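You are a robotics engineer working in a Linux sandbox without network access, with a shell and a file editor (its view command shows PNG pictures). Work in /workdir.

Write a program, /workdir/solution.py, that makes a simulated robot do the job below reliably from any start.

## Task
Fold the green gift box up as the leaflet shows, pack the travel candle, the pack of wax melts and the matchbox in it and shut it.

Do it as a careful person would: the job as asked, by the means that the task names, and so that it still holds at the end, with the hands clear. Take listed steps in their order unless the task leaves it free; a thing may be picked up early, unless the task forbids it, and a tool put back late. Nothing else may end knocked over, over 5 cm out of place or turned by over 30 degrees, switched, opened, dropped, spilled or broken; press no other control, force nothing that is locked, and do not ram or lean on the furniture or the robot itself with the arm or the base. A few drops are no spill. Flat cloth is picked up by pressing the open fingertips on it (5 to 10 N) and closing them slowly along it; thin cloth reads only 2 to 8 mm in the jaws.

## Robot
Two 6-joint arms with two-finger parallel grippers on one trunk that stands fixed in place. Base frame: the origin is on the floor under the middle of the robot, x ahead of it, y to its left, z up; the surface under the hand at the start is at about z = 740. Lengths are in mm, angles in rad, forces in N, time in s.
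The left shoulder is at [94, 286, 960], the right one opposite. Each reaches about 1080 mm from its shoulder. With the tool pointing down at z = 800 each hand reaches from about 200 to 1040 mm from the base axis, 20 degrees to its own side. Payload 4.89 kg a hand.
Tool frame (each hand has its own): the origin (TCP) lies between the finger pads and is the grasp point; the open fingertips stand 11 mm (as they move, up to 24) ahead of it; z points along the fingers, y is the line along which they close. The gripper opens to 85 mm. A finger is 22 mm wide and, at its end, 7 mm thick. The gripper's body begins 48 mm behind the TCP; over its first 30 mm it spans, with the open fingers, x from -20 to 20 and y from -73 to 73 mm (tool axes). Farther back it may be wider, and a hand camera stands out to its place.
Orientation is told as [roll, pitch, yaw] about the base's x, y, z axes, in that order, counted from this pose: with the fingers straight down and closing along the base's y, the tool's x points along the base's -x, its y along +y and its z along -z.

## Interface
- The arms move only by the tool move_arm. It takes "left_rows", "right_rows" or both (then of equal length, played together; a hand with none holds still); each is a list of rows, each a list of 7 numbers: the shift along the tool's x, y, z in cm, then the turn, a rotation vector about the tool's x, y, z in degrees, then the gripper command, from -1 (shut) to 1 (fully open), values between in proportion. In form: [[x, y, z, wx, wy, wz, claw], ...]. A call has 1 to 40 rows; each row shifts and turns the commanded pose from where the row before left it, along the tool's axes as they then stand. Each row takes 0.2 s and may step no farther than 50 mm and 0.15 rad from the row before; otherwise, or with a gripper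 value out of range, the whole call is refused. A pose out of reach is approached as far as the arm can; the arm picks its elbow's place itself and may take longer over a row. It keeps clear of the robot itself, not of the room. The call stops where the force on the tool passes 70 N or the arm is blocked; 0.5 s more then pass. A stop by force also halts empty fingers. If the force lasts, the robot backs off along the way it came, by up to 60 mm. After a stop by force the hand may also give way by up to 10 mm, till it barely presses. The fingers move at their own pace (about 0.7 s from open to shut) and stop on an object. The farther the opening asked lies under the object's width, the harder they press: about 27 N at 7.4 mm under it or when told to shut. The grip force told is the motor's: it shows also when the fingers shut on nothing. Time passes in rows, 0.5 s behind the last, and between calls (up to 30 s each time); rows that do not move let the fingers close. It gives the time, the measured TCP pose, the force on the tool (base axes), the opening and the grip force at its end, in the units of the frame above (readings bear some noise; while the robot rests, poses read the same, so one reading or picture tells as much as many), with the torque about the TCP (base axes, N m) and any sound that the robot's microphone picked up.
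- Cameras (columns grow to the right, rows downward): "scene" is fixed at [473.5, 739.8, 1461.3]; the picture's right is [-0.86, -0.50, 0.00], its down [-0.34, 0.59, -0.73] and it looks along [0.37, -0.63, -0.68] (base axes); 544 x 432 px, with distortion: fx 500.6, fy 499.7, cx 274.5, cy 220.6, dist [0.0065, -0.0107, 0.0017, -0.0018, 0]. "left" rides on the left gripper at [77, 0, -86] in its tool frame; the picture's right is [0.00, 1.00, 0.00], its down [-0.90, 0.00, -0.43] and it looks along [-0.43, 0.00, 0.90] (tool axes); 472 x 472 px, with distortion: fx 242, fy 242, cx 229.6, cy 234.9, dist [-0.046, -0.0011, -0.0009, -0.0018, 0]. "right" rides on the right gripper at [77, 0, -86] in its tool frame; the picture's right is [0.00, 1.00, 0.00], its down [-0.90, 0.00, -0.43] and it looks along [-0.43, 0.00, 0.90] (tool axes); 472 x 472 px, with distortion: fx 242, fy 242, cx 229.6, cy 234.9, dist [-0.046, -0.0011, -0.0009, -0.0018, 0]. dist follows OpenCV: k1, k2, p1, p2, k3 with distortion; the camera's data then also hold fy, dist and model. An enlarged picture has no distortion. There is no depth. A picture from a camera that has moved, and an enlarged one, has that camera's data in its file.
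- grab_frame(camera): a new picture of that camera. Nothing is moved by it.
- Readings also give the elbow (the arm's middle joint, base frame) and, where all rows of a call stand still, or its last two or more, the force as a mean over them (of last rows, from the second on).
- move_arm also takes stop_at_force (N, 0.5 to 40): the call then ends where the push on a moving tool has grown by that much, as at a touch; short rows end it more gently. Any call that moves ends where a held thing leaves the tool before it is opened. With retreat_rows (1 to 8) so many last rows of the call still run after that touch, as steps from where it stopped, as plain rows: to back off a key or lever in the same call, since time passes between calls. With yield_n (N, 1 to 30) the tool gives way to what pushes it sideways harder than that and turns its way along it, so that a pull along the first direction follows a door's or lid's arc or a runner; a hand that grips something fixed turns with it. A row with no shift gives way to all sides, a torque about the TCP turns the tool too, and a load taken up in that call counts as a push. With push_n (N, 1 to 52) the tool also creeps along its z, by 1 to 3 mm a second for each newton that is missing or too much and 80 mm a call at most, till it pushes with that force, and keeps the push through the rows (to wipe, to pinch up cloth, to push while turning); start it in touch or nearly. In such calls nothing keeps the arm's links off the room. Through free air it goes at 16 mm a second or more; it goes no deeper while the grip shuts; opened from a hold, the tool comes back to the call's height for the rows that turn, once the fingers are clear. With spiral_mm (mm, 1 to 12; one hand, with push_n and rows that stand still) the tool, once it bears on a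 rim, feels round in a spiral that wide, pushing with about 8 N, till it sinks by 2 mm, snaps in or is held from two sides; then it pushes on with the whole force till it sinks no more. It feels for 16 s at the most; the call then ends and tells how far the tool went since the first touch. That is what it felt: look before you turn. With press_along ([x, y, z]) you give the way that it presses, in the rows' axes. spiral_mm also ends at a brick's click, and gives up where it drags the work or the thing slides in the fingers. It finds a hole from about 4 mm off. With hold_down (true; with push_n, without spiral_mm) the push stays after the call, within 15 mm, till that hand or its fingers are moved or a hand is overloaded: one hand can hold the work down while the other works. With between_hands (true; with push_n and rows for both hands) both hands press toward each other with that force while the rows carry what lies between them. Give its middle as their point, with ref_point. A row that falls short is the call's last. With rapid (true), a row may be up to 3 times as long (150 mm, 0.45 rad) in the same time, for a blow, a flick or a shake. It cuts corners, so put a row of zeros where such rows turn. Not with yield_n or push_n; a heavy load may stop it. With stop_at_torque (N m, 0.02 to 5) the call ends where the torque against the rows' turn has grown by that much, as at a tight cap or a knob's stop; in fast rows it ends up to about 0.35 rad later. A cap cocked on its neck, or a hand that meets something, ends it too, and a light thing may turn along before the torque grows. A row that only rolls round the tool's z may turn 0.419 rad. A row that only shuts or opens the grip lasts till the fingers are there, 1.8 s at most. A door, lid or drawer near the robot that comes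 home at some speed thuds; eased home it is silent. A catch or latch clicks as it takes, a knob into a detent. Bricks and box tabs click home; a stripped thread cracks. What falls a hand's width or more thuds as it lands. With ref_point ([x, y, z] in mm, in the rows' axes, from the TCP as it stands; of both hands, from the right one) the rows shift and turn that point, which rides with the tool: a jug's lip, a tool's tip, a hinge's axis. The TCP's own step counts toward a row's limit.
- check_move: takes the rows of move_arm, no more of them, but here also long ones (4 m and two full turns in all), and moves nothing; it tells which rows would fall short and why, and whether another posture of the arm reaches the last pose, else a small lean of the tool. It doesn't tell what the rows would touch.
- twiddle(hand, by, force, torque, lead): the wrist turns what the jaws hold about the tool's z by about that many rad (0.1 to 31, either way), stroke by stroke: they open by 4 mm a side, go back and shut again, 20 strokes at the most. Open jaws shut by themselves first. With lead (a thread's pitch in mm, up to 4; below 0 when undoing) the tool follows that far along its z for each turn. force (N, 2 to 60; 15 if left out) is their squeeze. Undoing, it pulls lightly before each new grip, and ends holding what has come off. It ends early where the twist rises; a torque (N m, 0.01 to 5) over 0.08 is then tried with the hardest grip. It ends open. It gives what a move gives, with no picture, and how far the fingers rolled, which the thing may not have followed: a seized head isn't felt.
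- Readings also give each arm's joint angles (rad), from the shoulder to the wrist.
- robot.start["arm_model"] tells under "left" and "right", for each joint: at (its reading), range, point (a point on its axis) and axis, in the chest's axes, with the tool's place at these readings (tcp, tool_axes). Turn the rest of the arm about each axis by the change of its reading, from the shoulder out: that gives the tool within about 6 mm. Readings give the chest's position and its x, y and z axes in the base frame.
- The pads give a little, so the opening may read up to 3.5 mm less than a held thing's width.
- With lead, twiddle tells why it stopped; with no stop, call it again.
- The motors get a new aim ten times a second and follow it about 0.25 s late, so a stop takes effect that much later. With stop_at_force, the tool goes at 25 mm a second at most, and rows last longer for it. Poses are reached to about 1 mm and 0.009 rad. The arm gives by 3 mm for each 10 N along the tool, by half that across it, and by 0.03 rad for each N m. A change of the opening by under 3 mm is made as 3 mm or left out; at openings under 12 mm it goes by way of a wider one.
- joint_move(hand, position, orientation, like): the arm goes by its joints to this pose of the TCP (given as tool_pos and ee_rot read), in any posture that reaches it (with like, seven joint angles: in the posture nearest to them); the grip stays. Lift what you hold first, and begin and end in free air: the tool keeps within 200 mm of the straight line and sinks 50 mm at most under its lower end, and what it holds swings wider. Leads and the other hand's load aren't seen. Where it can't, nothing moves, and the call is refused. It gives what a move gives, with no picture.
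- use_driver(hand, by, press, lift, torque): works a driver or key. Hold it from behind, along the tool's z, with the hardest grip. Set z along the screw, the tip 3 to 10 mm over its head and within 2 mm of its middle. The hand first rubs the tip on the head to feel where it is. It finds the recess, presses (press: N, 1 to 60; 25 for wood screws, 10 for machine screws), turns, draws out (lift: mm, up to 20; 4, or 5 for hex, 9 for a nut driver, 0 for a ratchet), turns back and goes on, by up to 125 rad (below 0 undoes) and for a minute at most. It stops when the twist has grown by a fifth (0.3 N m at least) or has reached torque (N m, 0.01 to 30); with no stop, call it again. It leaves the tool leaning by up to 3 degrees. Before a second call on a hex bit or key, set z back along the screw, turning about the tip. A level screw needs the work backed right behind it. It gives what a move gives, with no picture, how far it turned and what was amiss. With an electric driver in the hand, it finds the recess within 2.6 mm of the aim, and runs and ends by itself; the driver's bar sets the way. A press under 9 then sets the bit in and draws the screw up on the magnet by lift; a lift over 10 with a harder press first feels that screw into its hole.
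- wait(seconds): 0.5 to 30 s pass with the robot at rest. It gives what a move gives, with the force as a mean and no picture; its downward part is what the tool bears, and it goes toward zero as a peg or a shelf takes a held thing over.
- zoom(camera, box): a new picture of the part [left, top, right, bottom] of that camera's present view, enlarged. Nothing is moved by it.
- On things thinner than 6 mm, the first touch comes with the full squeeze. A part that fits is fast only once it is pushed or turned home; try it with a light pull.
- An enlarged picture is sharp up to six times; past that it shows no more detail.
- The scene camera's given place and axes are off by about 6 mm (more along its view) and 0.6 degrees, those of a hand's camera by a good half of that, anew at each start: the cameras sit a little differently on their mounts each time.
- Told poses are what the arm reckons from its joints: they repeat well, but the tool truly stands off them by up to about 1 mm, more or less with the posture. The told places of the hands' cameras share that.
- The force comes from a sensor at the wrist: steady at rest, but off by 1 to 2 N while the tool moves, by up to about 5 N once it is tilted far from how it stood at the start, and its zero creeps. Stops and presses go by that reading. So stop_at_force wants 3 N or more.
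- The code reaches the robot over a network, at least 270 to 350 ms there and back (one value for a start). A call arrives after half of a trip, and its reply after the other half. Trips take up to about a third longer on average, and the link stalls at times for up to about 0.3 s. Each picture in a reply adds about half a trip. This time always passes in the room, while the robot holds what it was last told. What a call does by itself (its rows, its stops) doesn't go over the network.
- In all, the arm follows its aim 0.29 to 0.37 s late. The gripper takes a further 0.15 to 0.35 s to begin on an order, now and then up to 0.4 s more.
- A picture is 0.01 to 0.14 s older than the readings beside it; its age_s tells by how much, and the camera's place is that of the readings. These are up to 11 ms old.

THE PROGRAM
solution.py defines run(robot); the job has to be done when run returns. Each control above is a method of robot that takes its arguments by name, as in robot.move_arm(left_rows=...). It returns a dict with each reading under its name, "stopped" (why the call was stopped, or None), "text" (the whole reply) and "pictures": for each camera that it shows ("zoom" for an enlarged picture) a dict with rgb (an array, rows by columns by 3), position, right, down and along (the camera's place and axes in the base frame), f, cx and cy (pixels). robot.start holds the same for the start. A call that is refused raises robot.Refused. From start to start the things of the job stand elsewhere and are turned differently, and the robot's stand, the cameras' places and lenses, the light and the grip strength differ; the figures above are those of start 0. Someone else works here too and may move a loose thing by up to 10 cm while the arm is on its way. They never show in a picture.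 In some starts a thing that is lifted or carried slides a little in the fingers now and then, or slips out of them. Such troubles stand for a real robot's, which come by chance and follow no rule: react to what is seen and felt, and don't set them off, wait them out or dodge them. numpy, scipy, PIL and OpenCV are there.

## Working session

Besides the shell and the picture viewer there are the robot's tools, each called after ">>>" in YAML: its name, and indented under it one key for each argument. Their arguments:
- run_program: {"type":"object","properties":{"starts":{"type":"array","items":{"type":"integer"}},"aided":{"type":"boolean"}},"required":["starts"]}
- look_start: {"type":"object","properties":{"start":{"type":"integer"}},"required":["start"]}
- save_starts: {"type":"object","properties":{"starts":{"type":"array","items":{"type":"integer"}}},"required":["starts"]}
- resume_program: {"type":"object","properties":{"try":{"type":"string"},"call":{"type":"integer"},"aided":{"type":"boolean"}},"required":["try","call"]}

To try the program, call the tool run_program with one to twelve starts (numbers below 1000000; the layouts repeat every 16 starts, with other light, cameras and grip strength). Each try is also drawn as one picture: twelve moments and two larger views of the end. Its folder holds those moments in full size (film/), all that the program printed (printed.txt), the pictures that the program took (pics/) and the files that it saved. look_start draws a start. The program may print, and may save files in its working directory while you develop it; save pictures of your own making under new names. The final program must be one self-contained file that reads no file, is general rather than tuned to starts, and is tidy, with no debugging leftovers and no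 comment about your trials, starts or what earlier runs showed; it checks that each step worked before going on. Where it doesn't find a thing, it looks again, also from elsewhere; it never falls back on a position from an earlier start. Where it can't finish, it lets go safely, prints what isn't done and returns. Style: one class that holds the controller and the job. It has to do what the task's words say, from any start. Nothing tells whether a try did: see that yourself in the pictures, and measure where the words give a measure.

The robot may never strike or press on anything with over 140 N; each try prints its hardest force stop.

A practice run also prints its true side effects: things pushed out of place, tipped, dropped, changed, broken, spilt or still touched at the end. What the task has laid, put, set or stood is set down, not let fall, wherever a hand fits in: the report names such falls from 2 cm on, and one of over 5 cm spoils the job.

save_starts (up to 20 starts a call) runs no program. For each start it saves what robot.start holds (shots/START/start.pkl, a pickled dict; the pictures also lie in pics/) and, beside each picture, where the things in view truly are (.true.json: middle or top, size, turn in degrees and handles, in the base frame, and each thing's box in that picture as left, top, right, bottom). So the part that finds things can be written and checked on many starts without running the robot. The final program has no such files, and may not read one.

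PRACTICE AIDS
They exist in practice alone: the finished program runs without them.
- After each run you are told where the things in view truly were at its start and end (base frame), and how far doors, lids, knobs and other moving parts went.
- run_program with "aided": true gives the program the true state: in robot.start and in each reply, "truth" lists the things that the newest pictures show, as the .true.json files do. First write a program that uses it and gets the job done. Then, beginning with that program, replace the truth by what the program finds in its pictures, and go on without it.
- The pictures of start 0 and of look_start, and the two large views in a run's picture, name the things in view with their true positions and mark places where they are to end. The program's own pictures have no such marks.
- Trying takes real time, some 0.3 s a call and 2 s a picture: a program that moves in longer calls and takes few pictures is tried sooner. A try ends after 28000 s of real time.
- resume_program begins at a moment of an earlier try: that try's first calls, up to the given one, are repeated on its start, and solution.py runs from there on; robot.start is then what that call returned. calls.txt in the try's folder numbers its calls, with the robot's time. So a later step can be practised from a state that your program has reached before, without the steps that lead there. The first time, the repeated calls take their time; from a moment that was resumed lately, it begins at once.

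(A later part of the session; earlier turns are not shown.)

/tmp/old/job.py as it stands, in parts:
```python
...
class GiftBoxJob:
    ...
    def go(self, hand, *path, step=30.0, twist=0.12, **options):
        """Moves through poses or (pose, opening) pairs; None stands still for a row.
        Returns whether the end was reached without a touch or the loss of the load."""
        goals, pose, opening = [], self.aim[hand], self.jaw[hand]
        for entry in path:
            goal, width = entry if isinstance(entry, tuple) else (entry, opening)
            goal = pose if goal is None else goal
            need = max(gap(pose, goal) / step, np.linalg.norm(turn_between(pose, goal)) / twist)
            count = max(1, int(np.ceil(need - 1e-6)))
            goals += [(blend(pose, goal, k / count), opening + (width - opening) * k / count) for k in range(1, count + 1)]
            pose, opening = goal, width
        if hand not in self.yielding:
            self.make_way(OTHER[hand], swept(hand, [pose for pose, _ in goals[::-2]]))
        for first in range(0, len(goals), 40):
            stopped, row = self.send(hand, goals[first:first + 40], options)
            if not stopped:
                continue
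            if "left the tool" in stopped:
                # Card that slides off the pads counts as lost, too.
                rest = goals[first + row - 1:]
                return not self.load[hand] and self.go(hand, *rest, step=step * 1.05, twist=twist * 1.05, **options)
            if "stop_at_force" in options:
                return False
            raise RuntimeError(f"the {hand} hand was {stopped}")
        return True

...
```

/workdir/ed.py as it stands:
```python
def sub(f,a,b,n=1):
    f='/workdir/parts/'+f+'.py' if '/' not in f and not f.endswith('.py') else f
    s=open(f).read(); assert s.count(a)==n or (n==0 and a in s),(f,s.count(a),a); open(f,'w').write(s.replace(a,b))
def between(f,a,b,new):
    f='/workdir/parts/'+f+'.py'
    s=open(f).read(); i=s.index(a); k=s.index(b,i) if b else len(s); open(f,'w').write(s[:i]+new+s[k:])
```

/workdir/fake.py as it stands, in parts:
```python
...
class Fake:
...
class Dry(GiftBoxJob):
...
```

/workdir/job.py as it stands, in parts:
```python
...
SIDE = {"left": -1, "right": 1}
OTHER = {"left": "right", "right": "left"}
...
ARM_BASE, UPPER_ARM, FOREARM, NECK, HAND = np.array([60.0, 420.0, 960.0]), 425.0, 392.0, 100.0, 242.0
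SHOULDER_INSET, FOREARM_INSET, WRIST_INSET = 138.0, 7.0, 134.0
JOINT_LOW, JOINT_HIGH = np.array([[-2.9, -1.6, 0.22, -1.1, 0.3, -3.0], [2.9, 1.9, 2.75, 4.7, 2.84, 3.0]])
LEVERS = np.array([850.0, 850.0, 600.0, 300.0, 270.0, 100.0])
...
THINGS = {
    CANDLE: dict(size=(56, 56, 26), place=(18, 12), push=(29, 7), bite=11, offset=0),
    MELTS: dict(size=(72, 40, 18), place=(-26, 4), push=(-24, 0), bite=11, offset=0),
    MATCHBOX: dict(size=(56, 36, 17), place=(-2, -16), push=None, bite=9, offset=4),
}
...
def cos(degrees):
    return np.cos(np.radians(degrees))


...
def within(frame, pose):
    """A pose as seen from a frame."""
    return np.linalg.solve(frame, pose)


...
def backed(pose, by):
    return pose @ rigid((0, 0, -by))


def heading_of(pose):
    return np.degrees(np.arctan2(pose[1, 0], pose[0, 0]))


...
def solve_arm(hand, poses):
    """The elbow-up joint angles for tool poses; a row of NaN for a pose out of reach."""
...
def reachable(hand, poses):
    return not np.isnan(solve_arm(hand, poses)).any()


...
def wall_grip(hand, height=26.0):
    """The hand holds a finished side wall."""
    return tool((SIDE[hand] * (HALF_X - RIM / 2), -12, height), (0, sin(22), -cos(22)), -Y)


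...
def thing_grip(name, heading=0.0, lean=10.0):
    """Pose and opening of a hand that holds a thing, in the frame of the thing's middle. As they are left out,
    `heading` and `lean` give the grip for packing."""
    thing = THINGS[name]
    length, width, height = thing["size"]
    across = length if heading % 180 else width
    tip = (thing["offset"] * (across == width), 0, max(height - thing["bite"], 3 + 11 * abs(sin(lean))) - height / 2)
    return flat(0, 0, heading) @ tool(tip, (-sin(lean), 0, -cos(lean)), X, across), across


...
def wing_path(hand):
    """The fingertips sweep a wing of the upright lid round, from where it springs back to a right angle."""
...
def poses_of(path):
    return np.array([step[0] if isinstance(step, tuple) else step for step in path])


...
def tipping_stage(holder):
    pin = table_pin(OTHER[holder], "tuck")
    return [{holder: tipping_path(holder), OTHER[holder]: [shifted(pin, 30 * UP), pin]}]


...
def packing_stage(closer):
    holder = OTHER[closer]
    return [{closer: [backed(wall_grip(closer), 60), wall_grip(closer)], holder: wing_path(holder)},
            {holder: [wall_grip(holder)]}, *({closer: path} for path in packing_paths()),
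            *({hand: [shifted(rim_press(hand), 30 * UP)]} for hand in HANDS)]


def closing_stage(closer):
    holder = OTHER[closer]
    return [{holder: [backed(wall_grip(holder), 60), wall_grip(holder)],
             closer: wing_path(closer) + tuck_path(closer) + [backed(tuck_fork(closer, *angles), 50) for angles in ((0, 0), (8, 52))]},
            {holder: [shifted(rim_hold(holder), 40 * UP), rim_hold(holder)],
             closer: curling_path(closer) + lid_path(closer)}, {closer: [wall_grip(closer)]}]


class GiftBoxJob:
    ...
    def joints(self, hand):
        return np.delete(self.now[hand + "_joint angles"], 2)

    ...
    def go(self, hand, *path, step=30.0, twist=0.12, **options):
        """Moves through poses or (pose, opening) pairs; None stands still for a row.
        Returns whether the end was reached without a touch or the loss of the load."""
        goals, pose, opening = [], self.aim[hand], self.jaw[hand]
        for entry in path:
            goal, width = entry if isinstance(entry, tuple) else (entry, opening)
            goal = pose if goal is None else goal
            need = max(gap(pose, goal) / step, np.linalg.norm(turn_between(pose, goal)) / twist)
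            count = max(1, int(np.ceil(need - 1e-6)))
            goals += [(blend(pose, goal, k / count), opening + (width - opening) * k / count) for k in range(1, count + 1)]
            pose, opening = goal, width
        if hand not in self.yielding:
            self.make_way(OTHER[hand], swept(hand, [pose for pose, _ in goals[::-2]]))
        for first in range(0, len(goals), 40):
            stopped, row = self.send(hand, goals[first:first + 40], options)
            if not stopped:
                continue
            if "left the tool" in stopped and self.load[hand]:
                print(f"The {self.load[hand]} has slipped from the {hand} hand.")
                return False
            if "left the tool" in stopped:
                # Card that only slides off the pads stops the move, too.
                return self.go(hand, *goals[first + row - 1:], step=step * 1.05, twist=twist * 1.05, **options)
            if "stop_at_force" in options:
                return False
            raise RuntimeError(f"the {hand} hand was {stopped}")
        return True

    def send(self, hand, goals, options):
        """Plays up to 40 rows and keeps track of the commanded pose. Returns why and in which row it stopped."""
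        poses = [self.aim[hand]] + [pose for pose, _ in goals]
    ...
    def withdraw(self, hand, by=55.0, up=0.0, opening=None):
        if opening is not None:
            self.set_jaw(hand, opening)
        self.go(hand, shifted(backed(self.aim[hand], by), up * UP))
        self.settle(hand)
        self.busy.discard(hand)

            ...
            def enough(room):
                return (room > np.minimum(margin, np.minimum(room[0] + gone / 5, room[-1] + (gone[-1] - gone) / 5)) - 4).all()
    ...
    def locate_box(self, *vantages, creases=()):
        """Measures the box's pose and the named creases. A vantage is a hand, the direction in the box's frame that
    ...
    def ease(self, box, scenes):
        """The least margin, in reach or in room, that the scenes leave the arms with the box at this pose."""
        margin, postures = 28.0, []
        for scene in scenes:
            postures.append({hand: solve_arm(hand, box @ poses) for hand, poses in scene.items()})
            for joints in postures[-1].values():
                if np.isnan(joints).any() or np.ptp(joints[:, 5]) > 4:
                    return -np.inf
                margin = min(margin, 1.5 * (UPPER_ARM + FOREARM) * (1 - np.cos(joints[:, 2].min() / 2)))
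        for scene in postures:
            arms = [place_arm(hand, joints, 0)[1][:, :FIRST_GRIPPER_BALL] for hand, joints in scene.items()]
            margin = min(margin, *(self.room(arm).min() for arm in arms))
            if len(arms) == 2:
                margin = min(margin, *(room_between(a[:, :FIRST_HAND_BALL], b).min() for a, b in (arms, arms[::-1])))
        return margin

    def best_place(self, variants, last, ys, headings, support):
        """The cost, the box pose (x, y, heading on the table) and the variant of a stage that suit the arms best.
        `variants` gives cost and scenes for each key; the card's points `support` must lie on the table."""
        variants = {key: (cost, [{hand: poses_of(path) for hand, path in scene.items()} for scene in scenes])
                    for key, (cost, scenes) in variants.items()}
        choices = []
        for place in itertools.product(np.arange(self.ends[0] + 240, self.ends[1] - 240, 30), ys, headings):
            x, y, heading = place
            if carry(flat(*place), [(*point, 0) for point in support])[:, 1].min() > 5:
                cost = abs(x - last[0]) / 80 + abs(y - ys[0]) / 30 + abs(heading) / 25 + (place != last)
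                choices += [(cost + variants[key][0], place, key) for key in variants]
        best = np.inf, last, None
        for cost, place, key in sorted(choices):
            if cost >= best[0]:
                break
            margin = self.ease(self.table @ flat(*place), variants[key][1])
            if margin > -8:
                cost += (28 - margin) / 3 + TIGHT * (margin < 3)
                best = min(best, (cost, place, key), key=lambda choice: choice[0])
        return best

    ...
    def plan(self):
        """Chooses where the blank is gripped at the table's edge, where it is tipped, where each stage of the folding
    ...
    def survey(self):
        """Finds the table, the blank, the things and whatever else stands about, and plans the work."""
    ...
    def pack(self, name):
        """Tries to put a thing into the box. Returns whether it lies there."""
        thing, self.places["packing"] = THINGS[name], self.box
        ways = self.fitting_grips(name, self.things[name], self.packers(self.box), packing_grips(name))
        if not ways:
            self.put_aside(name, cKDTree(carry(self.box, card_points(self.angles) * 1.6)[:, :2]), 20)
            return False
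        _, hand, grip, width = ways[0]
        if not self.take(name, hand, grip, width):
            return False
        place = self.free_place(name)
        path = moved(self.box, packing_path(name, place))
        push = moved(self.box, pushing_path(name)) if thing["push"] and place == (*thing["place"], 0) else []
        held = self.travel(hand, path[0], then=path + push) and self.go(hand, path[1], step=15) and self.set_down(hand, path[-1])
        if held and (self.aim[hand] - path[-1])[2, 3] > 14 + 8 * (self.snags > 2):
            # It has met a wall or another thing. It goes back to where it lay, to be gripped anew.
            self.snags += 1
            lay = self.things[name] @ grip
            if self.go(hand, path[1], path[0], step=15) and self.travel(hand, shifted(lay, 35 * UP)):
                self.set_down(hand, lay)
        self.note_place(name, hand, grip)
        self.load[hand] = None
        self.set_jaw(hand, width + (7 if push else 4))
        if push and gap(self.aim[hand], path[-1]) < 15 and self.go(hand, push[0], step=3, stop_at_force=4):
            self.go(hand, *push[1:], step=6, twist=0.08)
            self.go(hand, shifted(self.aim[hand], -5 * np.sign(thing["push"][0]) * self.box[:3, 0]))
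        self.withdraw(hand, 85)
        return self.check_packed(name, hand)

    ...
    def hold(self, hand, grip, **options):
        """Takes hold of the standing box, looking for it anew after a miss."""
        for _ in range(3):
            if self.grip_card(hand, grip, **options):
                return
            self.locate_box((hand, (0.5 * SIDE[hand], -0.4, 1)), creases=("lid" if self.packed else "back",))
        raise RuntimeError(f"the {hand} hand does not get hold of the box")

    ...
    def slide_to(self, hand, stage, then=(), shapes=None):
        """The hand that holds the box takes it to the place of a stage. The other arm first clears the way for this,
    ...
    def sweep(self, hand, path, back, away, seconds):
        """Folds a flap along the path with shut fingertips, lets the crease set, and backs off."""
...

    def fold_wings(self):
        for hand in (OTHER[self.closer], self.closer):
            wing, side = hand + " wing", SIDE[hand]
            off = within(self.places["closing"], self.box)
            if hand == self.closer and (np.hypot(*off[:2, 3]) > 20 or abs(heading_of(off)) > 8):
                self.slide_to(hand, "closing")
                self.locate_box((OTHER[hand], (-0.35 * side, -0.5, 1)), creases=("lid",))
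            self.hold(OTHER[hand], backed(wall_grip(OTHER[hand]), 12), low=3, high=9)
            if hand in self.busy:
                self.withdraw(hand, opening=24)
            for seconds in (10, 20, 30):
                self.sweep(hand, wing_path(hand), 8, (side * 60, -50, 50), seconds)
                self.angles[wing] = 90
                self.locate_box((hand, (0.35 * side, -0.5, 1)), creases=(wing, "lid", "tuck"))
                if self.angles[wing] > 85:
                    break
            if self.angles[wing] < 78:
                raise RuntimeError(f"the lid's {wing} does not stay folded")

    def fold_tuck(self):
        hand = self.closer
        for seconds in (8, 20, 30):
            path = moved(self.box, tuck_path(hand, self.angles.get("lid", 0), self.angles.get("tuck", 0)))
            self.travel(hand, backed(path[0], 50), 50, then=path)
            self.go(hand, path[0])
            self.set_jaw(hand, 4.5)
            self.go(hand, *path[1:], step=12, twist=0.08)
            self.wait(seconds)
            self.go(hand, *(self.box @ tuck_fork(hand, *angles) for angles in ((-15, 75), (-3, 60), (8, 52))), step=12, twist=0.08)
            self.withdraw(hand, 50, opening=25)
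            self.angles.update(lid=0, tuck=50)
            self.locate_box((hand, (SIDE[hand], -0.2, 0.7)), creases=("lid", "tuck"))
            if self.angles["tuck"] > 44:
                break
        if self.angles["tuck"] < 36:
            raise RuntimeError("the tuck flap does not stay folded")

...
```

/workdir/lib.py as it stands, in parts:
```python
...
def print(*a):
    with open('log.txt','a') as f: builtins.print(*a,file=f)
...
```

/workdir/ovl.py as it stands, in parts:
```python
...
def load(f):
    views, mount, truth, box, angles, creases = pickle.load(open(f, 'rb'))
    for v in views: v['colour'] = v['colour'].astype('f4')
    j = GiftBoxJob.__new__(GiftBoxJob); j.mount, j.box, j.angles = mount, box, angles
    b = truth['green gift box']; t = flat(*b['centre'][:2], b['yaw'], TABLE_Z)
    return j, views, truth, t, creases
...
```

```bash
cd /workdir && cat ed.py && python3 - <<'EOF'
from ed import *
sub('a_head','[[-2.9, -1.6, 0.22,','[[-2.9, -1.6, 0.14,')
sub('e_plan','''                margin = min(margin, 1.5 * (UPPER_ARM + FOREARM) * (1 - np.cos(joints[:, 2].min() / 2)))''',
'''                spare_reach = (UPPER_ARM + FOREARM) * (1 - np.cos(joints[:, 2].min() / 2))
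                margin = min(margin, 3 * (spare_reach - 9))''')
sub('e_plan','self.ends[1] - 240, 30), ys','self.ends[1] - 240, 15), ys')
sub('c_move','''            if "stop_at_force" in options:
                return False
            raise RuntimeError(f"the {hand} hand was {stopped}")
''','''            if "stop_at_force" in options:
                return False
            # A jolt, as of tabs that snap home, is over at once; so the hand feels its way on.
            if "force" in stopped and not options and self.go(hand, *rest, step=step * 1.05, twist=twist * 1.05, stop_at_force=15):
                return True
            raise RuntimeError(f"the {hand} hand was {stopped}")
''')
sub('c_move','''            if "left the tool" in stopped and self.load[hand]:''','''            rest = goals[first + row - 1:]
            if "left the tool" in stopped and self.load[hand]:''')
sub('c_move','self.go(hand, *goals[first + row - 1:], step','self.go(hand, *rest, step')
sub('f_things','''        thing, self.places["packing"] = THINGS[name], self.box
''','''        thing = THINGS[name]
''')
between('g_fold','    def fold_wings(self):','    def fold_tuck(self):','''    def fold_wings(self):
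        closer, helper = self.closer, OTHER[self.closer]
        self.hold(closer, backed(wall_grip(closer), 12), low=3, high=9)
        self.bring_to("packing", packing_stage(closer))
        self.fold_wing(helper)
        self.bring_to("closing", closing_stage(closer))
        self.hold(helper, backed(wall_grip(helper), 12), low=3, high=9)
        self.withdraw(closer, opening=24)
        self.fold_wing(closer)

    def bring_to(self, stage, scenes):
        """The closing hand slides the box to the place of a stage, unless it lies near enough."""
        off, helper = within(self.places[stage], self.box), OTHER[self.closer]
        in_reach = all(reachable(hand, self.box @ poses_of(path)) for scene in scenes for hand, path in scene.items())
        if not in_reach or np.hypot(*off[:2, 3]) > 20 or abs(heading_of(off)) > 8:
            self.slide_to(self.closer, stage)
            self.locate_box((helper, (0.35 * SIDE[helper], -0.5, 1)), creases=("lid",))

    def fold_wing(self, hand):
        wing, side = hand + " wing", SIDE[hand]
        for seconds in (10, 20, 30):
            self.sweep(hand, wing_path(hand), 8, (side * 60, -50, 50), seconds)
            self.angles[wing] = 90
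            self.locate_box((hand, (0.35 * side, -0.5, 1)), creases=(wing, "lid", "tuck"))
            if self.angles[wing] > 85:
                return
        if self.angles[wing] < 78:
            raise RuntimeError(f"the lid's {wing} does not stay folded")

''')
EOF
./build; grep -n "def fold_tuck" -B3 -A2 job.py; time python3 planstat.py 8 13 14 5 2; grep -h "STOP" runs/0{4,5,6}*/log.txt | sed 's/.*hand): //' | cut -c1-30 | sort | uniq -c
```

```text
def sub(f,a,b,n=1):
    f='/workdir/parts/'+f+'.py' if '/' not in f and not f.endswith('.py') else f
    s=open(f).read(); assert s.count(a)==n or (n==0 and a in s),(f,s.count(a),a); open(f,'w').write(s.replace(a,b))
def between(f,a,b,new):
    f='/workdir/parts/'+f+'.py'
    s=open(f).read(); i=s.index(a); k=s.index(b,i) if b else len(s); open(f,'w').write(s[:i]+new+s[k:])
1848-        if self.angles[wing] < 78:
1849-            raise RuntimeError(f"the lid's {wing} does not stay folded")
1850-
1851:    def fold_tuck(self):
1852-        hand = self.closer
1853-        for seconds in (8, 20, 30):
  8-10 rl 0 |  145, 26,  0 r99 m28  |  220,  0, 30 r19 m28  |  145,105, 25 r22 m28  |  145,105, 25 r99 m28  |  175,105, 55 r19 m28  |  190,105, 30 r99 m28  |  190,105, 30 r24 m28  
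  8 +0 rl 0 |  125, 26,  0 r95 m28  |  230, -0, 30 r25 m28  |  125,105, 30 r21 m28  |  125,105,  0 r99 m28  |  125,105, 65 r19 m28  |  155,105, 35 r99 m28  |  155,105, 35 r26 m28  
  8+10 rl 0 |  150, 26,  0 r99 m28  |  225,  0, 30 r22 m28  |  150,105, 25 r26 m28  |  150,105, 25 r99 m28  |  150,105, 60 r20 m28  |  150,105, 35 r99 m28  |  150,105, 35 r22 m28  
 13-10 rr30 | -230, 26, -0 r66 m28  |  -95,  0, 53 r50 m28  |   10,105, 30 r40 m28  |  -20, 68, 15 r18 m28  |  -20, 68, 15 r35 m28  |   10, 90, 30 r18 m26  |   10, 90, 30 r99 m20!3
 13 +0 rr30 | -220, 26, -0 r68 m28  | -100,  0, 53 r49 m28  |    5,105, 30 r40 m28  |  -25, 68, 15 r19 m28  |  -25, 68, 15 r36 m28  |    5, 90, 30 r17 m24  |    5, 90, 30 r99 m17  
 13+10 rr30 | -225, 26, -0 r67 m28  |  -90,  0, 53 r51 m28!2|   15,105, 30 r41 m27  |  -30, 68, 15 r20 m28  |  -30, 68, 15 r36 m28  |    0, 90, 30 r16 m22  |    0, 90, 30 r99 m14  
 14-10 rr30 |   14, 26, -0 r58 m28  |   74,  0, 52 r21 m28  |   74, 90, 30 r19 m28  |   74, 78, 25 r23 m28  |   74, 90, 20 r21 m28  |  209,105, 35 r18 m28  |  209,105, 35 r88 m27  
 14 +0 rr30 |   24, 26, -0 r60 m28  |   84,  0, 52 r24 m28  |   84, 90, 30 r22 m28  |   84, 78, 25 r21 m28  |   84, 90, 20 r20 m28  |  189, 90, 35 r30 m28  |  189, 90, 35 r99 m28  
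 14+10 rr30 |   19, 26, -0 r59 m28  |   79,  0, 52 r23 m28  |   79, 90, 30 r20 m28  |   79, 78, 25 r23 m28  |   79, 90, 20 r21 m28  |  184, 90, 35 r29 m28  |  184, 90, 35 r99 m28  
  5-10 rl 0 | -123, 26,  0 r99 m28  | -123,  0,-15 r18 m28  | -123,105,-20 r21 m28  | -123,105,-20 r50 m28  |  -63,105, 25 r22 m28  |  -63,105,  0 r65 m28  |  -63,105,  0 r85 m28  
  5 +0 rl 0 | -128, 26,  0 r99 m28  | -113,  0,-15 r18 m28  | -128,105,-20 r20 m28  | -128,105,-20 r46 m28  |  -38,105, 20 r21 m28  |  -38,105,  0 r74 m28  |  -38,105,  0 r91 m28  
  5+10 rl 0 | -103, 26,  0 r99 m28  | -103,  0,-15 r18 m28  | -103,105,-15 r20 m28  | -103,105,-15 r62 m28  |  -58,105, 25 r26 m28  |  -58,105,  0 r67 m28  |  -58,105,  0 r86 m28  
  2-10 rl 0 |   40, 26,  0 r99 m28  |   70,-20, -8 r21 m28  |   40,105,-15 r21 m28  |   40,105,-15 r80 m28  |   40,105, 25 r24 m28  |   40,105,  0 r42 m28  |   40,105,  0 r51 m28  
  2 +0 rl 0 |   35, 26,  0 r99 m28  |   65,-20, -8 r19 m28  |   35,105,-15 r19 m28  |   35,105,-15 r76 m28  |   35,105, 25 r20 m28  |   35,105,  0 r40 m28  |   35,105,  0 r50 m28  
  2+10 rl 0 |   45, 26,  0 r99 m28  |   75,-20, -8 r21 m28  |   45,105,-15 r23 m28  |   45,105,-15 r83 m28  |   60,105, 20 r19 m28  |   60,105,  0 r48 m28  |   60,105,  0 r55 m28  
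    394 the force on the tool changed 
      2 the force on the tool passed i
    128 the held thing left the tool; 
real	1m16.068s
user	2m29.550s
sys	0m0.282s
```

```bash
cd /workdir && python3 - <<'EOF'
from ed import *
sub('e_plan','''                margin = min(margin, 3 * (spare_reach - 9))''','''                spare_turn = np.delete(np.minimum(joints - JOINT_LOW, JOINT_HIGH - joints), 2, axis=1).min()
                margin = min(margin, 3 * (spare_reach - 9), 400 * (spare_turn - 0.02))''')
EOF
./build; time python3 planstat.py 8 13 14 5 2 3 7 9
```

```text
  8-10 rl 0 |  145, 26,  0 r99 m28  |  220,  0, 30 r19 m28  |  145,105, 25 r22 m28  |  145,105, 25 r99 m28  |  175,105, 55 r19 m28  |  190,105, 30 r99 m28  |  190,105, 30 r24 m28  
  8 +0 rl 0 |  125, 26,  0 r95 m28  |  230, -0, 30 r25 m28  |  125,105, 30 r21 m28  |  125,105,  0 r99 m28  |  125,105, 65 r19 m28  |  155,105, 35 r99 m28  |  155,105, 35 r26 m28  
  8+10 rl 0 |  150, 26,  0 r99 m28  |  225,  0, 30 r22 m28  |  150,105, 25 r26 m28  |  150,105, 25 r99 m28  |  150,105, 60 r20 m28  |  150,105, 35 r99 m28  |  150,105, 35 r22 m28  
 13-10 rr30 | -230, 26, -0 r66 m28  |  -95,  0, 53 r50 m28  |   10,105, 30 r40 m28  |  -20, 68, 15 r18 m28  |  -20, 68, 15 r35 m28  |   10, 90, 30 r18 m26  |   10, 90, 30 r99 m20!3
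 13 +0 rr30 | -220, 26, -0 r68 m28  | -100,  0, 53 r49 m28  |    5,105, 30 r40 m28  |  -25, 68, 15 r19 m28  |  -25, 68, 15 r36 m28  |    5, 90, 30 r17 m24  |    5, 90, 30 r99 m17  
 13+10 rr30 | -225, 26, -0 r67 m28  |  -90,  0, 53 r51 m28!2|   15,105, 30 r41 m27  |  -30, 68, 15 r20 m28  |  -30, 68, 15 r36 m28  |    0, 90, 30 r16 m22  |    0, 90, 30 r99 m14  
 14-10 rr30 |   14, 26, -0 r58 m28  |   74,  0, 52 r21 m28  |   74, 90, 30 r19 m28  |   74, 78, 25 r23 m28  |   74, 90, 20 r21 m28  |  209,105, 35 r18 m28  |  209,105, 35 r88 m27  
 14 +0 rr30 |   24, 26, -0 r60 m28  |   84,  0, 52 r24 m28  |   84, 90, 30 r22 m28  |   84, 78, 25 r21 m28  |   84, 90, 20 r20 m28  |  189, 90, 35 r30 m28  |  189, 90, 35 r99 m28  
 14+10 rr30 |   19, 26, -0 r59 m28  |   79,  0, 52 r23 m28  |   79, 90, 30 r20 m28  |   79, 78, 25 r23 m28  |   79, 90, 20 r21 m28  |  184, 90, 35 r29 m28  |  184, 90, 35 r99 m28  
  5-10 rl 0 | -123, 26,  0 r99 m28  | -123,  0,-15 r18 m28  | -123,105,-20 r21 m28  | -123,105,-20 r50 m28  |  -63,105, 25 r22 m28  |  -63,105,  0 r65 m28  |  -63,105,  0 r85 m28  
  5 +0 rl 0 | -128, 26,  0 r99 m28  | -113,  0,-15 r18 m28  | -128,105,-20 r20 m28  | -128,105,-20 r46 m28  |  -38,105, 20 r21 m28  |  -38,105,  0 r74 m28  |  -38,105,  0 r91 m28  
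  5+10 rl 0 | -103, 26,  0 r99 m28  | -103,  0,-15 r18 m28  | -103,105,-15 r20 m28  | -103,105,-15 r62 m28  |  -58,105, 25 r26 m28  |  -58,105,  0 r67 m28  |  -58,105,  0 r86 m28  
  2-10 rl 0 |   40, 26,  0 r99 m28  |   70,-20, -8 r21 m28  |   40,105,-15 r21 m28  |   40,105,-15 r80 m28  |   40,105, 25 r24 m28  |   40,105,  0 r42 m28  |   40,105,  0 r51 m28  
  2 +0 rl 0 |   35, 26,  0 r99 m28  |   65,-20, -8 r19 m28  |   35,105,-15 r19 m28  |   35,105,-15 r76 m28  |   35,105, 25 r20 m28  |   35,105,  0 r40 m28  |   35,105,  0 r50 m28  
  2+10 rl 0 |   45, 26,  0 r99 m28  |   75,-20, -8 r21 m28  |   45,105,-15 r23 m28  |   45,105,-15 r83 m28  |   60,105, 20 r19 m28  |   60,105,  0 r48 m28  |   60,105,  0 r55 m28  
  3-10 ll30 |   91, 26,  0 r99 m28  |   91,-20, -7 r35 m28  |   91,105,  0 r44 m28  |   91,105,  0 r26 m28  |   91,105,  0 r84 m28  |   91,105,  0 r47 m28  |   91,105,  0 r50 m28  
  3 +0 ll30 |   86, 26,  0 r99 m28  |   86,-20, -7 r34 m28  |   86,105,  0 r45 m28  |   86,105,  0 r22 m28  |   86,105,  0 r81 m28  |   86,105,  0 r45 m28  |   86,105,  0 r49 m28  
  3+10 ll30 |   81, 26,  0 r99 m28  |   81,-20, -7 r32 m28  |   81,105,  0 r45 m28  |   81,105,  0 r18 m26  |   81,105,  0 r78 m28  |   81,105,  0 r44 m28  |   81,105,  0 r48 m28  
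  7-10 rl 0 |   11, 26, -0 r99 m28  |   86, -0, -0 r48 m28  |   86,105, -0 r51 m28  |   86,105, -0 r99 m26  |   86,105, -0 r41 m28  |   86,105, -0 r99 m28  |   86,105, -0 r94 m28  
  7 +0 rl 0 |    6, 26, -0 r99 m28  |   96, -0, -0 r52 m28  |   96,105, -0 r54 m28  |   96,105, -0 r99 m26  |   96,105, -0 r49 m28  |   96,105, -0 r99 m28  |   96,105, -0 r90 m28  
  7+10 rl 0 |   16, 26, -0 r99 m28  |   91, -0, -0 r50 m28  |   91,105, -0 r53 m28  |   91,105, -0 r99 m28  |   91,105, -0 r45 m28  |   91,105, -0 r99 m28  |   91,105, -0 r92 m28  
  9-10 ll30 |  -46, 26,  0 r99 m28  |  -46,  0, -7 r24 m28  |  -46,105,  0 r53 m28  |  -46,105,  0 r50 m28  |  -46,105,  0 r99 m28  |  -46,105,  0 r56 m28  |  -46,105,  0 r67 m28  
  9 +0 ll30 |  -51, 26,  0 r99 m28  |  -51,  0, -7 r25 m28  |  -51,105,  0 r53 m28  |  -51,105,  0 r46 m28  |  -51,105,  0 r99 m28  |  -51,105,  0 r54 m28  |  -51,105,  0 r66 m28  
  9+10 ll30 |  -56, 26,  0 r99 m28  |  -56,  0, -7 r25 m28  |  -56,105,  0 r54 m28  |  -56,105,  0 r42 m28  |  -56,105,  0 r97 m28  |  -56,105,  0 r53 m28  |  -56,105,  0 r65 m28  
real	1m30.465s
user	2m58.455s
sys	0m0.347s
```

```bash
cd /workdir && cat > /tmp/t.py <<'EOF'
import sys
sys.path.insert(0,'/workdir')
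from planstat import *
np.set_printoptions(precision=2,suppress=True,linewidth=200)
for dx,k in ((-10,'closing'),(10,'tipping'),(0,'closing')):
    f = Fake(13); j = Dry(f); plan = j.plan
    def shifted_plan(): j.ends = j.ends + dx; plan()
    j.plan = shifted_plan; j.survey(); H=j.holder
    sc = {'closing':closing_stage(j.closer),'tipping':tipping_stage(H)}[k]
    for n,s in enumerate(sc):
        for h,p in s.items():
            P=j.places[k]@poses_of(p); q=solve_arm(h,P)
            w=(P[:,:3,3]-HAND*P[:,:3,2])*(1,-SIDE[h],1)-ARM_BASE; r=np.hypot(w[:,0],w[:,1])
            print(dx,k,n,h,'min r',r.min().round(),'at',r.argmin(),len(r),'lo',(q-JOINT_LOW).min(0),'hi',(JOINT_HIGH-q).min(0))
EOF
python3 /tmp/t.py
```

```text
-10 closing 0 left min r 800.0 at 0 2 lo [3.8  2.54 0.9  3.44 1.5  3.62] hi [1.98 0.86 1.66 2.31 1.03 2.36]
-10 closing 0 right min r 251.0 at 23 24 lo [1.99 1.69 1.37 2.44 0.33 0.39] hi [3.23 1.29 0.   0.55 1.26 4.64]
-10 closing 1 left min r 810.0 at 0 2 lo [3.61 2.53 0.91 3.28 0.88 1.93] hi [2.19 0.93 1.68 2.45 1.66 4.07]
-10 closing 1 right min r 314.0 at 10 17 lo [2.54 1.59 1.83 3.02 1.21 1.33] hi [3.21 1.61 0.1  1.26 1.25 4.63]
-10 closing 2 right min r 355.0 at 0 1 lo [2.39 1.96 2.42 4.39 1.17 2.75] hi [3.41 1.54 0.19 1.41 1.37 3.25]
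10 tipping 0 right min r 289.0 at 0 15 lo [2.31 1.73 0.93 2.39 0.49 0.62] hi [3.02 1.03 0.   1.12 1.56 4.8 ]
10 tipping 0 left min r 875.0 at 0 2 lo [3.25 2.82 0.57 3.15 0.57 3.46] hi [2.55 0.64 2.03 2.61 1.97 2.54]
0 closing 0 left min r 799.0 at 0 2 lo [3.79 2.53 0.91 3.44 1.5  3.61] hi [1.99 0.86 1.65 2.3  1.04 2.37]
0 closing 0 right min r 255.0 at 23 24 lo [2.   1.7  1.36 2.44 0.33 0.41] hi [3.23 1.29 0.01 0.56 1.26 4.63]
0 closing 1 left min r 809.0 at 0 2 lo [3.6  2.53 0.91 3.28 0.88 1.92] hi [2.2  0.93 1.68 2.45 1.66 4.08]
0 closing 1 right min r 317.0 at 10 17 lo [2.56 1.6  1.82 3.02 1.22 1.34] hi [3.2  1.61 0.11 1.26 1.25 4.62]
0 closing 2 right min r 358.0 at 0 1 lo [2.4  1.96 2.41 4.38 1.18 2.76] hi [3.4  1.54 0.2  1.42 1.36 3.24]
```

```bash
cd /workdir && python3 - <<'EOF'
from ed import *
sub('e_plan','''                spare_turn = np.delete(np.minimum(joints - JOINT_LOW, JOINT_HIGH - joints), 2, axis=1).min()
                margin = min(margin, 3 * (spare_reach - 9), 400 * (spare_turn - 0.02))''','''                spare_turn = np.minimum(joints - JOINT_LOW, JOINT_HIGH - joints).min()
                margin = min(margin, 3 * (spare_reach - 9), 600 * (spare_turn - 0.015))''')
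sub('a_head','[2.9, 1.9, 2.75,','[2.9, 1.9, 2.79,')
EOF
./build; time python3 planstat.py 13 14; python3 fake.py 0 8 13 14 5 2>&1 | cut -c1-200
```

```text
 13-10 rr30 | -230, 26, -0 r66 m28  | -110,  0, 53 r46 m28  |   10,105, 30 r40 m28  |  -20, 68, 15 r18 m28  |  -20, 68, 15 r35 m28  |   10, 90, 30 r18 m26  |   10, 90, 30 r99 m15  
 13 +0 rr30 | -220, 26, -0 r68 m28  | -100,  0, 53 r49 m28  |    5,105, 30 r40 m28  |  -25, 68, 15 r19 m28  |  -25, 68, 15 r36 m28  |    5, 90, 30 r17 m24  |    5, 90, 30 r99 m17  
 13+10 rr30 | -225, 26, -0 r67 m28  | -105,  0, 53 r48 m28  |   15,105, 30 r41 m27  |  -30, 68, 15 r20 m28  |  -30, 68, 15 r36 m28  |    0, 90, 30 r16 m22  |    0, 90, 30 r99 m14  
 14-10 rr30 |   14, 26, -0 r58 m28  |   74,  0, 52 r21 m28  |   74, 90, 30 r19 m28  |   74, 78, 25 r23 m28  |   74, 90, 20 r21 m28  |  209,105, 35 r18 m28  |  209,105, 35 r88 m27  
 14 +0 rr30 |   24, 26, -0 r60 m28  |   84,  0, 52 r24 m28  |   84, 90, 30 r22 m28  |   84, 78, 25 r21 m28  |   84, 90, 20 r20 m28  |  189, 90, 35 r30 m28  |  189, 90, 35 r99 m28  
 14+10 rr30 |   19, 26, -0 r59 m28  |   79,  0, 52 r23 m28  |   79, 90, 30 r20 m28  |   79, 78, 25 r23 m28  |   79, 90, 20 r21 m28  |  184, 90, 35 r29 m28  |  184, 90, 35 r99 m28  
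== 0
   take melts right lean 0 w40 True   take candle left lean 10 w56 True   take melts left lean 10 w40 True   take matchbox right lean 12 w36 True   take matchbox left lean 10 w36 True   end right left
== 8
   take candle left lean 25 w56 True   take matchbox right lean 0 w56 True   take candle left lean 10 w56 True   take melts left lean 10 w40 True   take matchbox left lean 10 w36 True   end right left
== 13
   take candle right lean 0 w56 True   take matchbox right lean 0 w56 True   take candle right lean 10 w56 True   take melts right lean 10 w40 True   take matchbox right lean 10 w36 True   end right r
== 14
   take matchbox right lean 0 w36 True   take candle right lean 28 w56 True   take candle right lean 10 w56 True   take melts right lean 10 w40 True   take matchbox right lean 10 w36 True   end right 
== 5
   take candle left lean 0 w56 True   take melts right lean 0 w40 True   take candle left lean 10 w56 True   take melts left lean 10 w40 True   take matchbox left lean 10 w36 True   end right left 311
real	0m50.732s
user	1m33.049s
sys	0m0.136s
```

```bash
cd /workdir && cat dev_solution.py && cp dev_solution.py solution.py
```

```text
import sys; sys.path.insert(0,'/workdir')
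from dev import *
def run(robot): Dev(robot, cheat=False).run()
```

>>> run_program:
  starts: [512,513,514,515,517,518,520,521,525,526,536,541]
  aided: true

```text
start 512: the program ran to its end; ended at 890 s after 307 calls; force stops 0; side effects: none; picture: runs/067_start512/film.png
truly, at the start (base frame, mm): green gift box middle [723.0, 197.0, 741.0], turned -80.0 degrees; travel candle middle [932.0, 410.0, 753.0], turned -36.0 degrees; green gift box inside top [727.0, 198.0, 742.0], turned -80.0 degrees; pack of wax melts middle [807.0, -87.0, 749.0], turned -152.0 degrees; matchbox middle [899.0, -40.0, 748.0], turned -161.0 degrees; green gift box left front ear middle [624.0, 293.0, 741.0], turned to -0.0 degrees (shut 90.0, open 0.0); green gift box left inner wall middle [692.0, 379.0, 741.0], turned to 0.0 degrees (shut 90.0, open 0.0); green gift box left wall top middle [697.0, 348.0, 741.0], turned to 0.0 degrees (shut 90.0, open 0.0); green gift box left outer wall middle [703.0, 316.0, 741.0], turned to -0.0 degrees (shut 90.0, open 0.0); green gift box right front ear middle [661.0, 73.0, 741.0], turned to -0.0 degrees (shut 90.0, open 0.0); green gift box front wall middle [641.0, 183.0, 741.0], turned to 0.0 degrees (shut 90.0, open 0.0); green gift box right inner wall middle [754.0, 14.0, 741.0], turned to 0.0 degrees (shut 90.0, open 0.0); green gift box right wall top middle [749.0, 46.0, 741.0], turned to 0.0 degrees (shut 90.0, open 0.0); green gift box left back ear middle [785.0, 321.0, 741.0], turned to 0.0 degrees (shut 90.0, open 0.0); green gift box right outer wall middle [743.0, 78.0, 741.0], turned to -0.0 degrees (shut 90.0, open 0.0)
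truly, at the end (base frame, mm): green gift box middle [695.0, 191.0, 741.0], turned -90.0 degrees; travel candle middle [708.0, 144.0, 755.0], turned -46.0 degrees; pack of wax melts middle [700.0, 242.0, 751.0], turned -179.0 degrees; matchbox middle [681.0, 193.0, 750.0], turned 180.0 degrees; green gift box right wall top middle [694.0, 102.0, 801.0], turned to 89.8 degrees (shut 90.0, open 0.0); green gift box right front ear middle [664.0, 103.0, 770.0], turned to 89.9 degrees (shut 90.0, open 0.0); green gift box right outer wall middle [694.0, 100.0, 771.0], turned to 89.6 degrees (shut 90.0, open 0.0); green gift box right lid wing middle [694.0, 110.0, 777.0], turned to 92.6 degrees (shut 90.0, open 0.0); green gift box right inner wall middle [694.0, 105.0, 772.0], turned to 90.5 degrees (shut 90.0, open 0.0); green gift box lid middle [695.0, 191.0, 799.0], turned to 91.0 degrees (shut 90.0, open 0.0); green gift box front wall middle [641.0, 191.0, 771.0], turned to 89.3 degrees (shut 90.0, open 0.0); green gift box tuck flap middle [643.0, 191.0, 770.0], turned to 88.6 degrees (shut 90.0, open 0.0); green gift box back wall middle [748.0, 191.0, 771.0], turned to 91.1 degrees (shut 90.0, open 0.0); green gift box left wall top middle [696.0, 280.0, 801.0], turned to 88.9 degrees (shut 90.0, open 0.0); green gift box left lid wing middle [695.0, 273.0, 777.0], turned to 90.6 degrees (shut 90.0, open 0.0); green gift box left front ear middle [665.0, 280.0, 770.0], turned to 89.5 degrees (shut 90.0, open 0.0)
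truly, parts that move: green gift box left front ear turns from 90 (shut) to 0 (open) degrees: -0 at the start, -1.3 to 155.4 on the way, 89.5 at the end; green gift box left inner wall turns from 90 (shut) to 0 (open) degrees: 0 at the start, 0 to 103.8 on the way, 91.3 at the end; green gift box left wall top turns from 90 (shut) to 0 (open) degrees: 0 at the start, 0 to 102 on the way, 88.9 at the end; green gift box left outer wall turns from 90 (shut) to 0 (open) degrees: -0 at the start, -1.4 to 90.4 on the way, 89.6 at the end; green gift box right front ear turns from 90 (shut) to 0 (open) degrees: -0 at the start, -4.7 to 155.4 on the way, 89.9 at the end; green gift box front wall turns from 90 (shut) to 0 (open) degrees: 0 at the start, -15.9 to 141.9 on the way, 89.3 at the end; green gift box right inner wall turns from 90 (shut) to 0 (open) degrees: 0 at the start, 0 to 98.9 on the way, 90.5 at the end; green gift box right wall top turns from 90 (shut) to 0 (open) degrees: 0 at the start, 0 to 102.4 on the way, 89.8 at the end
The box is folded, packed and shut.

start 513: the program ran to its end; ended at 967 s after 347 calls; force stops 0; side effects: none; picture: runs/067_start513/film.png
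truly, at the start (base frame, mm): green gift box middle [770.0, 216.0, 741.0], turned -126.0 degrees; travel candle middle [971.0, 507.0, 753.0], turned -139.0 degrees; green gift box inside top [773.0, 214.0, 742.0], turned -126.0 degrees; pack of wax melts middle [872.0, 20.0, 751.0], turned 9.0 degrees; matchbox middle [940.0, -135.0, 748.0], turned -56.0 degrees; green gift box left front ear middle [770.0, 355.0, 741.0], turned to -0.0 degrees (shut 90.0, open 0.0); green gift box right inner wall middle [661.0, 67.0, 741.0], turned to -0.0 degrees (shut 90.0, open 0.0); green gift box front wall middle [703.0, 265.0, 741.0], turned to 0.0 degrees (shut 90.0, open 0.0); green gift box right wall top middle [680.0, 92.0, 741.0], turned to -0.0 degrees (shut 90.0, open 0.0); green gift box left wall top middle [860.0, 340.0, 741.0], turned to -0.0 degrees (shut 90.0, open 0.0); green gift box left outer wall middle [841.0, 314.0, 741.0], turned to -0.0 degrees (shut 90.0, open 0.0); green gift box left inner wall middle [879.0, 366.0, 741.0], turned to -0.0 degrees (shut 90.0, open 0.0); green gift box right outer wall middle [699.0, 119.0, 741.0], turned to 0.0 degrees (shut 90.0, open 0.0); green gift box right back ear middle [770.0, 78.0, 741.0], turned to 0.0 degrees (shut 90.0, open 0.0); green gift box right front ear middle [638.0, 174.0, 741.0], turned to 0.0 degrees (shut 90.0, open 0.0)
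truly, at the end (base frame, mm): green gift box middle [697.0, 187.0, 741.0], turned -89.0 degrees; travel candle middle [713.0, 141.0, 755.0], turned -141.0 degrees; green gift box inside top [701.0, 187.0, 742.0], turned -89.0 degrees; pack of wax melts middle [703.0, 240.0, 751.0], turned -1.0 degrees; green gift box right wall top middle [698.0, 98.0, 801.0], turned to 89.0 degrees (shut 90.0, open 0.0); green gift box right back ear middle [728.0, 99.0, 769.0], turned to 89.5 degrees (shut 90.0, open 0.0); green gift box right outer wall middle [698.0, 96.0, 771.0], turned to 89.6 degrees (shut 90.0, open 0.0); green gift box right lid wing middle [698.0, 104.0, 777.0], turned to 89.6 degrees (shut 90.0, open 0.0); green gift box right inner wall middle [698.0, 101.0, 772.0], turned to 91.3 degrees (shut 90.0, open 0.0); green gift box right front ear middle [668.0, 98.0, 770.0], turned to 89.5 degrees (shut 90.0, open 0.0); green gift box lid middle [697.0, 187.0, 799.0], turned to 91.0 degrees (shut 90.0, open 0.0); green gift box left wall top middle [696.0, 276.0, 801.0], turned to 88.9 degrees (shut 90.0, open 0.0); green gift box back wall middle [750.0, 188.0, 771.0], turned to 91.0 degrees (shut 90.0, open 0.0); green gift box left back ear middle [725.0, 276.0, 769.0], turned to 89.5 degrees (shut 90.0, open 0.0); green gift box left outer wall middle [696.0, 278.0, 771.0], turned to 89.6 degrees (shut 90.0, open 0.0); green gift box left inner wall middle [696.0, 273.0, 772.0], turned to 91.2 degrees (shut 90.0, open 0.0)
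truly, parts that move: green gift box left front ear turns from 90 (shut) to 0 (open) degrees: -0 at the start, -1.3 to 154.9 on the way, 89.5 at the end; green gift box right inner wall turns from 90 (shut) to 0 (open) degrees: -0 at the start, -0 to 105 on the way, 91.3 at the end; green gift box front wall turns from 90 (shut) to 0 (open) degrees: 0 at the start, -15.8 to 141.7 on the way, 89.4 at the end; green gift box right wall top turns from 90 (shut) to 0 (open) degrees: -0 at the start, -0 to 102.6 on the way, 89 at the end; green gift box left wall top turns from 90 (shut) to 0 (open) degrees: -0 at the start, -0 to 101.8 on the way, 88.9 at the end; green gift box left outer wall turns from 90 (shut) to 0 (open) degrees: -0 at the start, -0.8 to 90.5 on the way, 89.6 at the end; green gift box left inner wall turns from 90 (shut) to 0 (open) degrees: -0 at the start, -0 to 106.9 on the way, 91.2 at the end; green gift box right outer wall turns from 90 (shut) to 0 (open) degrees: 0 at the start, -0.5 to 90.5 on the way, 89.6 at the end
The box is folded, packed and shut.

start 514: the program ran to its end; ended at 919 s after 313 calls; force stops 0; side effects: none; picture: runs/067_start514/film.png
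truly, at the start (base frame, mm): green gift box middle [767.0, 232.0, 741.0], turned -102.0 degrees; travel candle middle [928.0, 431.0, 753.0], turned 119.0 degrees; green gift box inside top [771.0, 231.0, 742.0], turned -102.0 degrees; pack of wax melts middle [805.0, -198.0, 749.0], turned -20.0 degrees; matchbox middle [907.0, -194.0, 748.0], turned 156.0 degrees; green gift box left front ear middle [711.0, 358.0, 741.0], turned to -0.0 degrees (shut 90.0, open 0.0); green gift box front wall middle [686.0, 249.0, 741.0], turned to 0.0 degrees (shut 90.0, open 0.0); green gift box left outer wall middle [792.0, 350.0, 741.0], turned to -0.0 degrees (shut 90.0, open 0.0); green gift box left wall top middle [799.0, 382.0, 741.0], turned to 0.0 degrees (shut 90.0, open 0.0); green gift box left inner wall middle [806.0, 413.0, 741.0], turned to 0.0 degrees (shut 90.0, open 0.0); green gift box right front ear middle [664.0, 139.0, 741.0], turned to -0.0 degrees (shut 90.0, open 0.0); green gift box left back ear middle [871.0, 324.0, 741.0], turned to 0.0 degrees (shut 90.0, open 0.0); green gift box right inner wall middle [729.0, 51.0, 741.0], turned to 0.0 degrees (shut 90.0, open 0.0); green gift box back wall middle [849.0, 215.0, 741.0], turned to -0.0 degrees (shut 90.0, open 0.0); green gift box right wall top middle [736.0, 82.0, 741.0], turned to 0.0 degrees (shut 90.0, open 0.0); green gift box right outer wall middle [742.0, 113.0, 741.0], turned to -0.0 degrees (shut 90.0, open 0.0)
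truly, at the end (base frame, mm): green gift box middle [745.0, 219.0, 741.0], turned -89.0 degrees; travel candle middle [760.0, 173.0, 755.0], turned 111.0 degrees; green gift box inside top [749.0, 219.0, 742.0], turned -89.0 degrees; green gift box right wall top middle [746.0, 131.0, 801.0], turned to 88.8 degrees (shut 90.0, open 0.0); green gift box right front ear middle [716.0, 131.0, 770.0], turned to 89.8 degrees (shut 90.0, open 0.0); green gift box right outer wall middle [746.0, 128.0, 771.0], turned to 89.6 degrees (shut 90.0, open 0.0); green gift box right lid wing middle [746.0, 137.0, 777.0], turned to 91.1 degrees (shut 90.0, open 0.0); green gift box right inner wall middle [746.0, 133.0, 772.0], turned to 91.5 degrees (shut 90.0, open 0.0); green gift box right back ear middle [775.0, 131.0, 769.0], turned to 89.9 degrees (shut 90.0, open 0.0); green gift box lid middle [745.0, 219.0, 799.0], turned to 91.1 degrees (shut 90.0, open 0.0); green gift box front wall middle [691.0, 219.0, 771.0], turned to 89.3 degrees (shut 90.0, open 0.0); green gift box tuck flap middle [693.0, 219.0, 770.0], turned to 88.5 degrees (shut 90.0, open 0.0); green gift box back wall middle [798.0, 220.0, 771.0], turned to 91.1 degrees (shut 90.0, open 0.0); green gift box left wall top middle [744.0, 308.0, 801.0], turned to 88.7 degrees (shut 90.0, open 0.0); green gift box left lid wing middle [744.0, 301.0, 777.0], turned to 91.5 degrees (shut 90.0, open 0.0); green gift box left front ear middle [714.0, 308.0, 770.0], turned to 89.5 degrees (shut 90.0, open 0.0)
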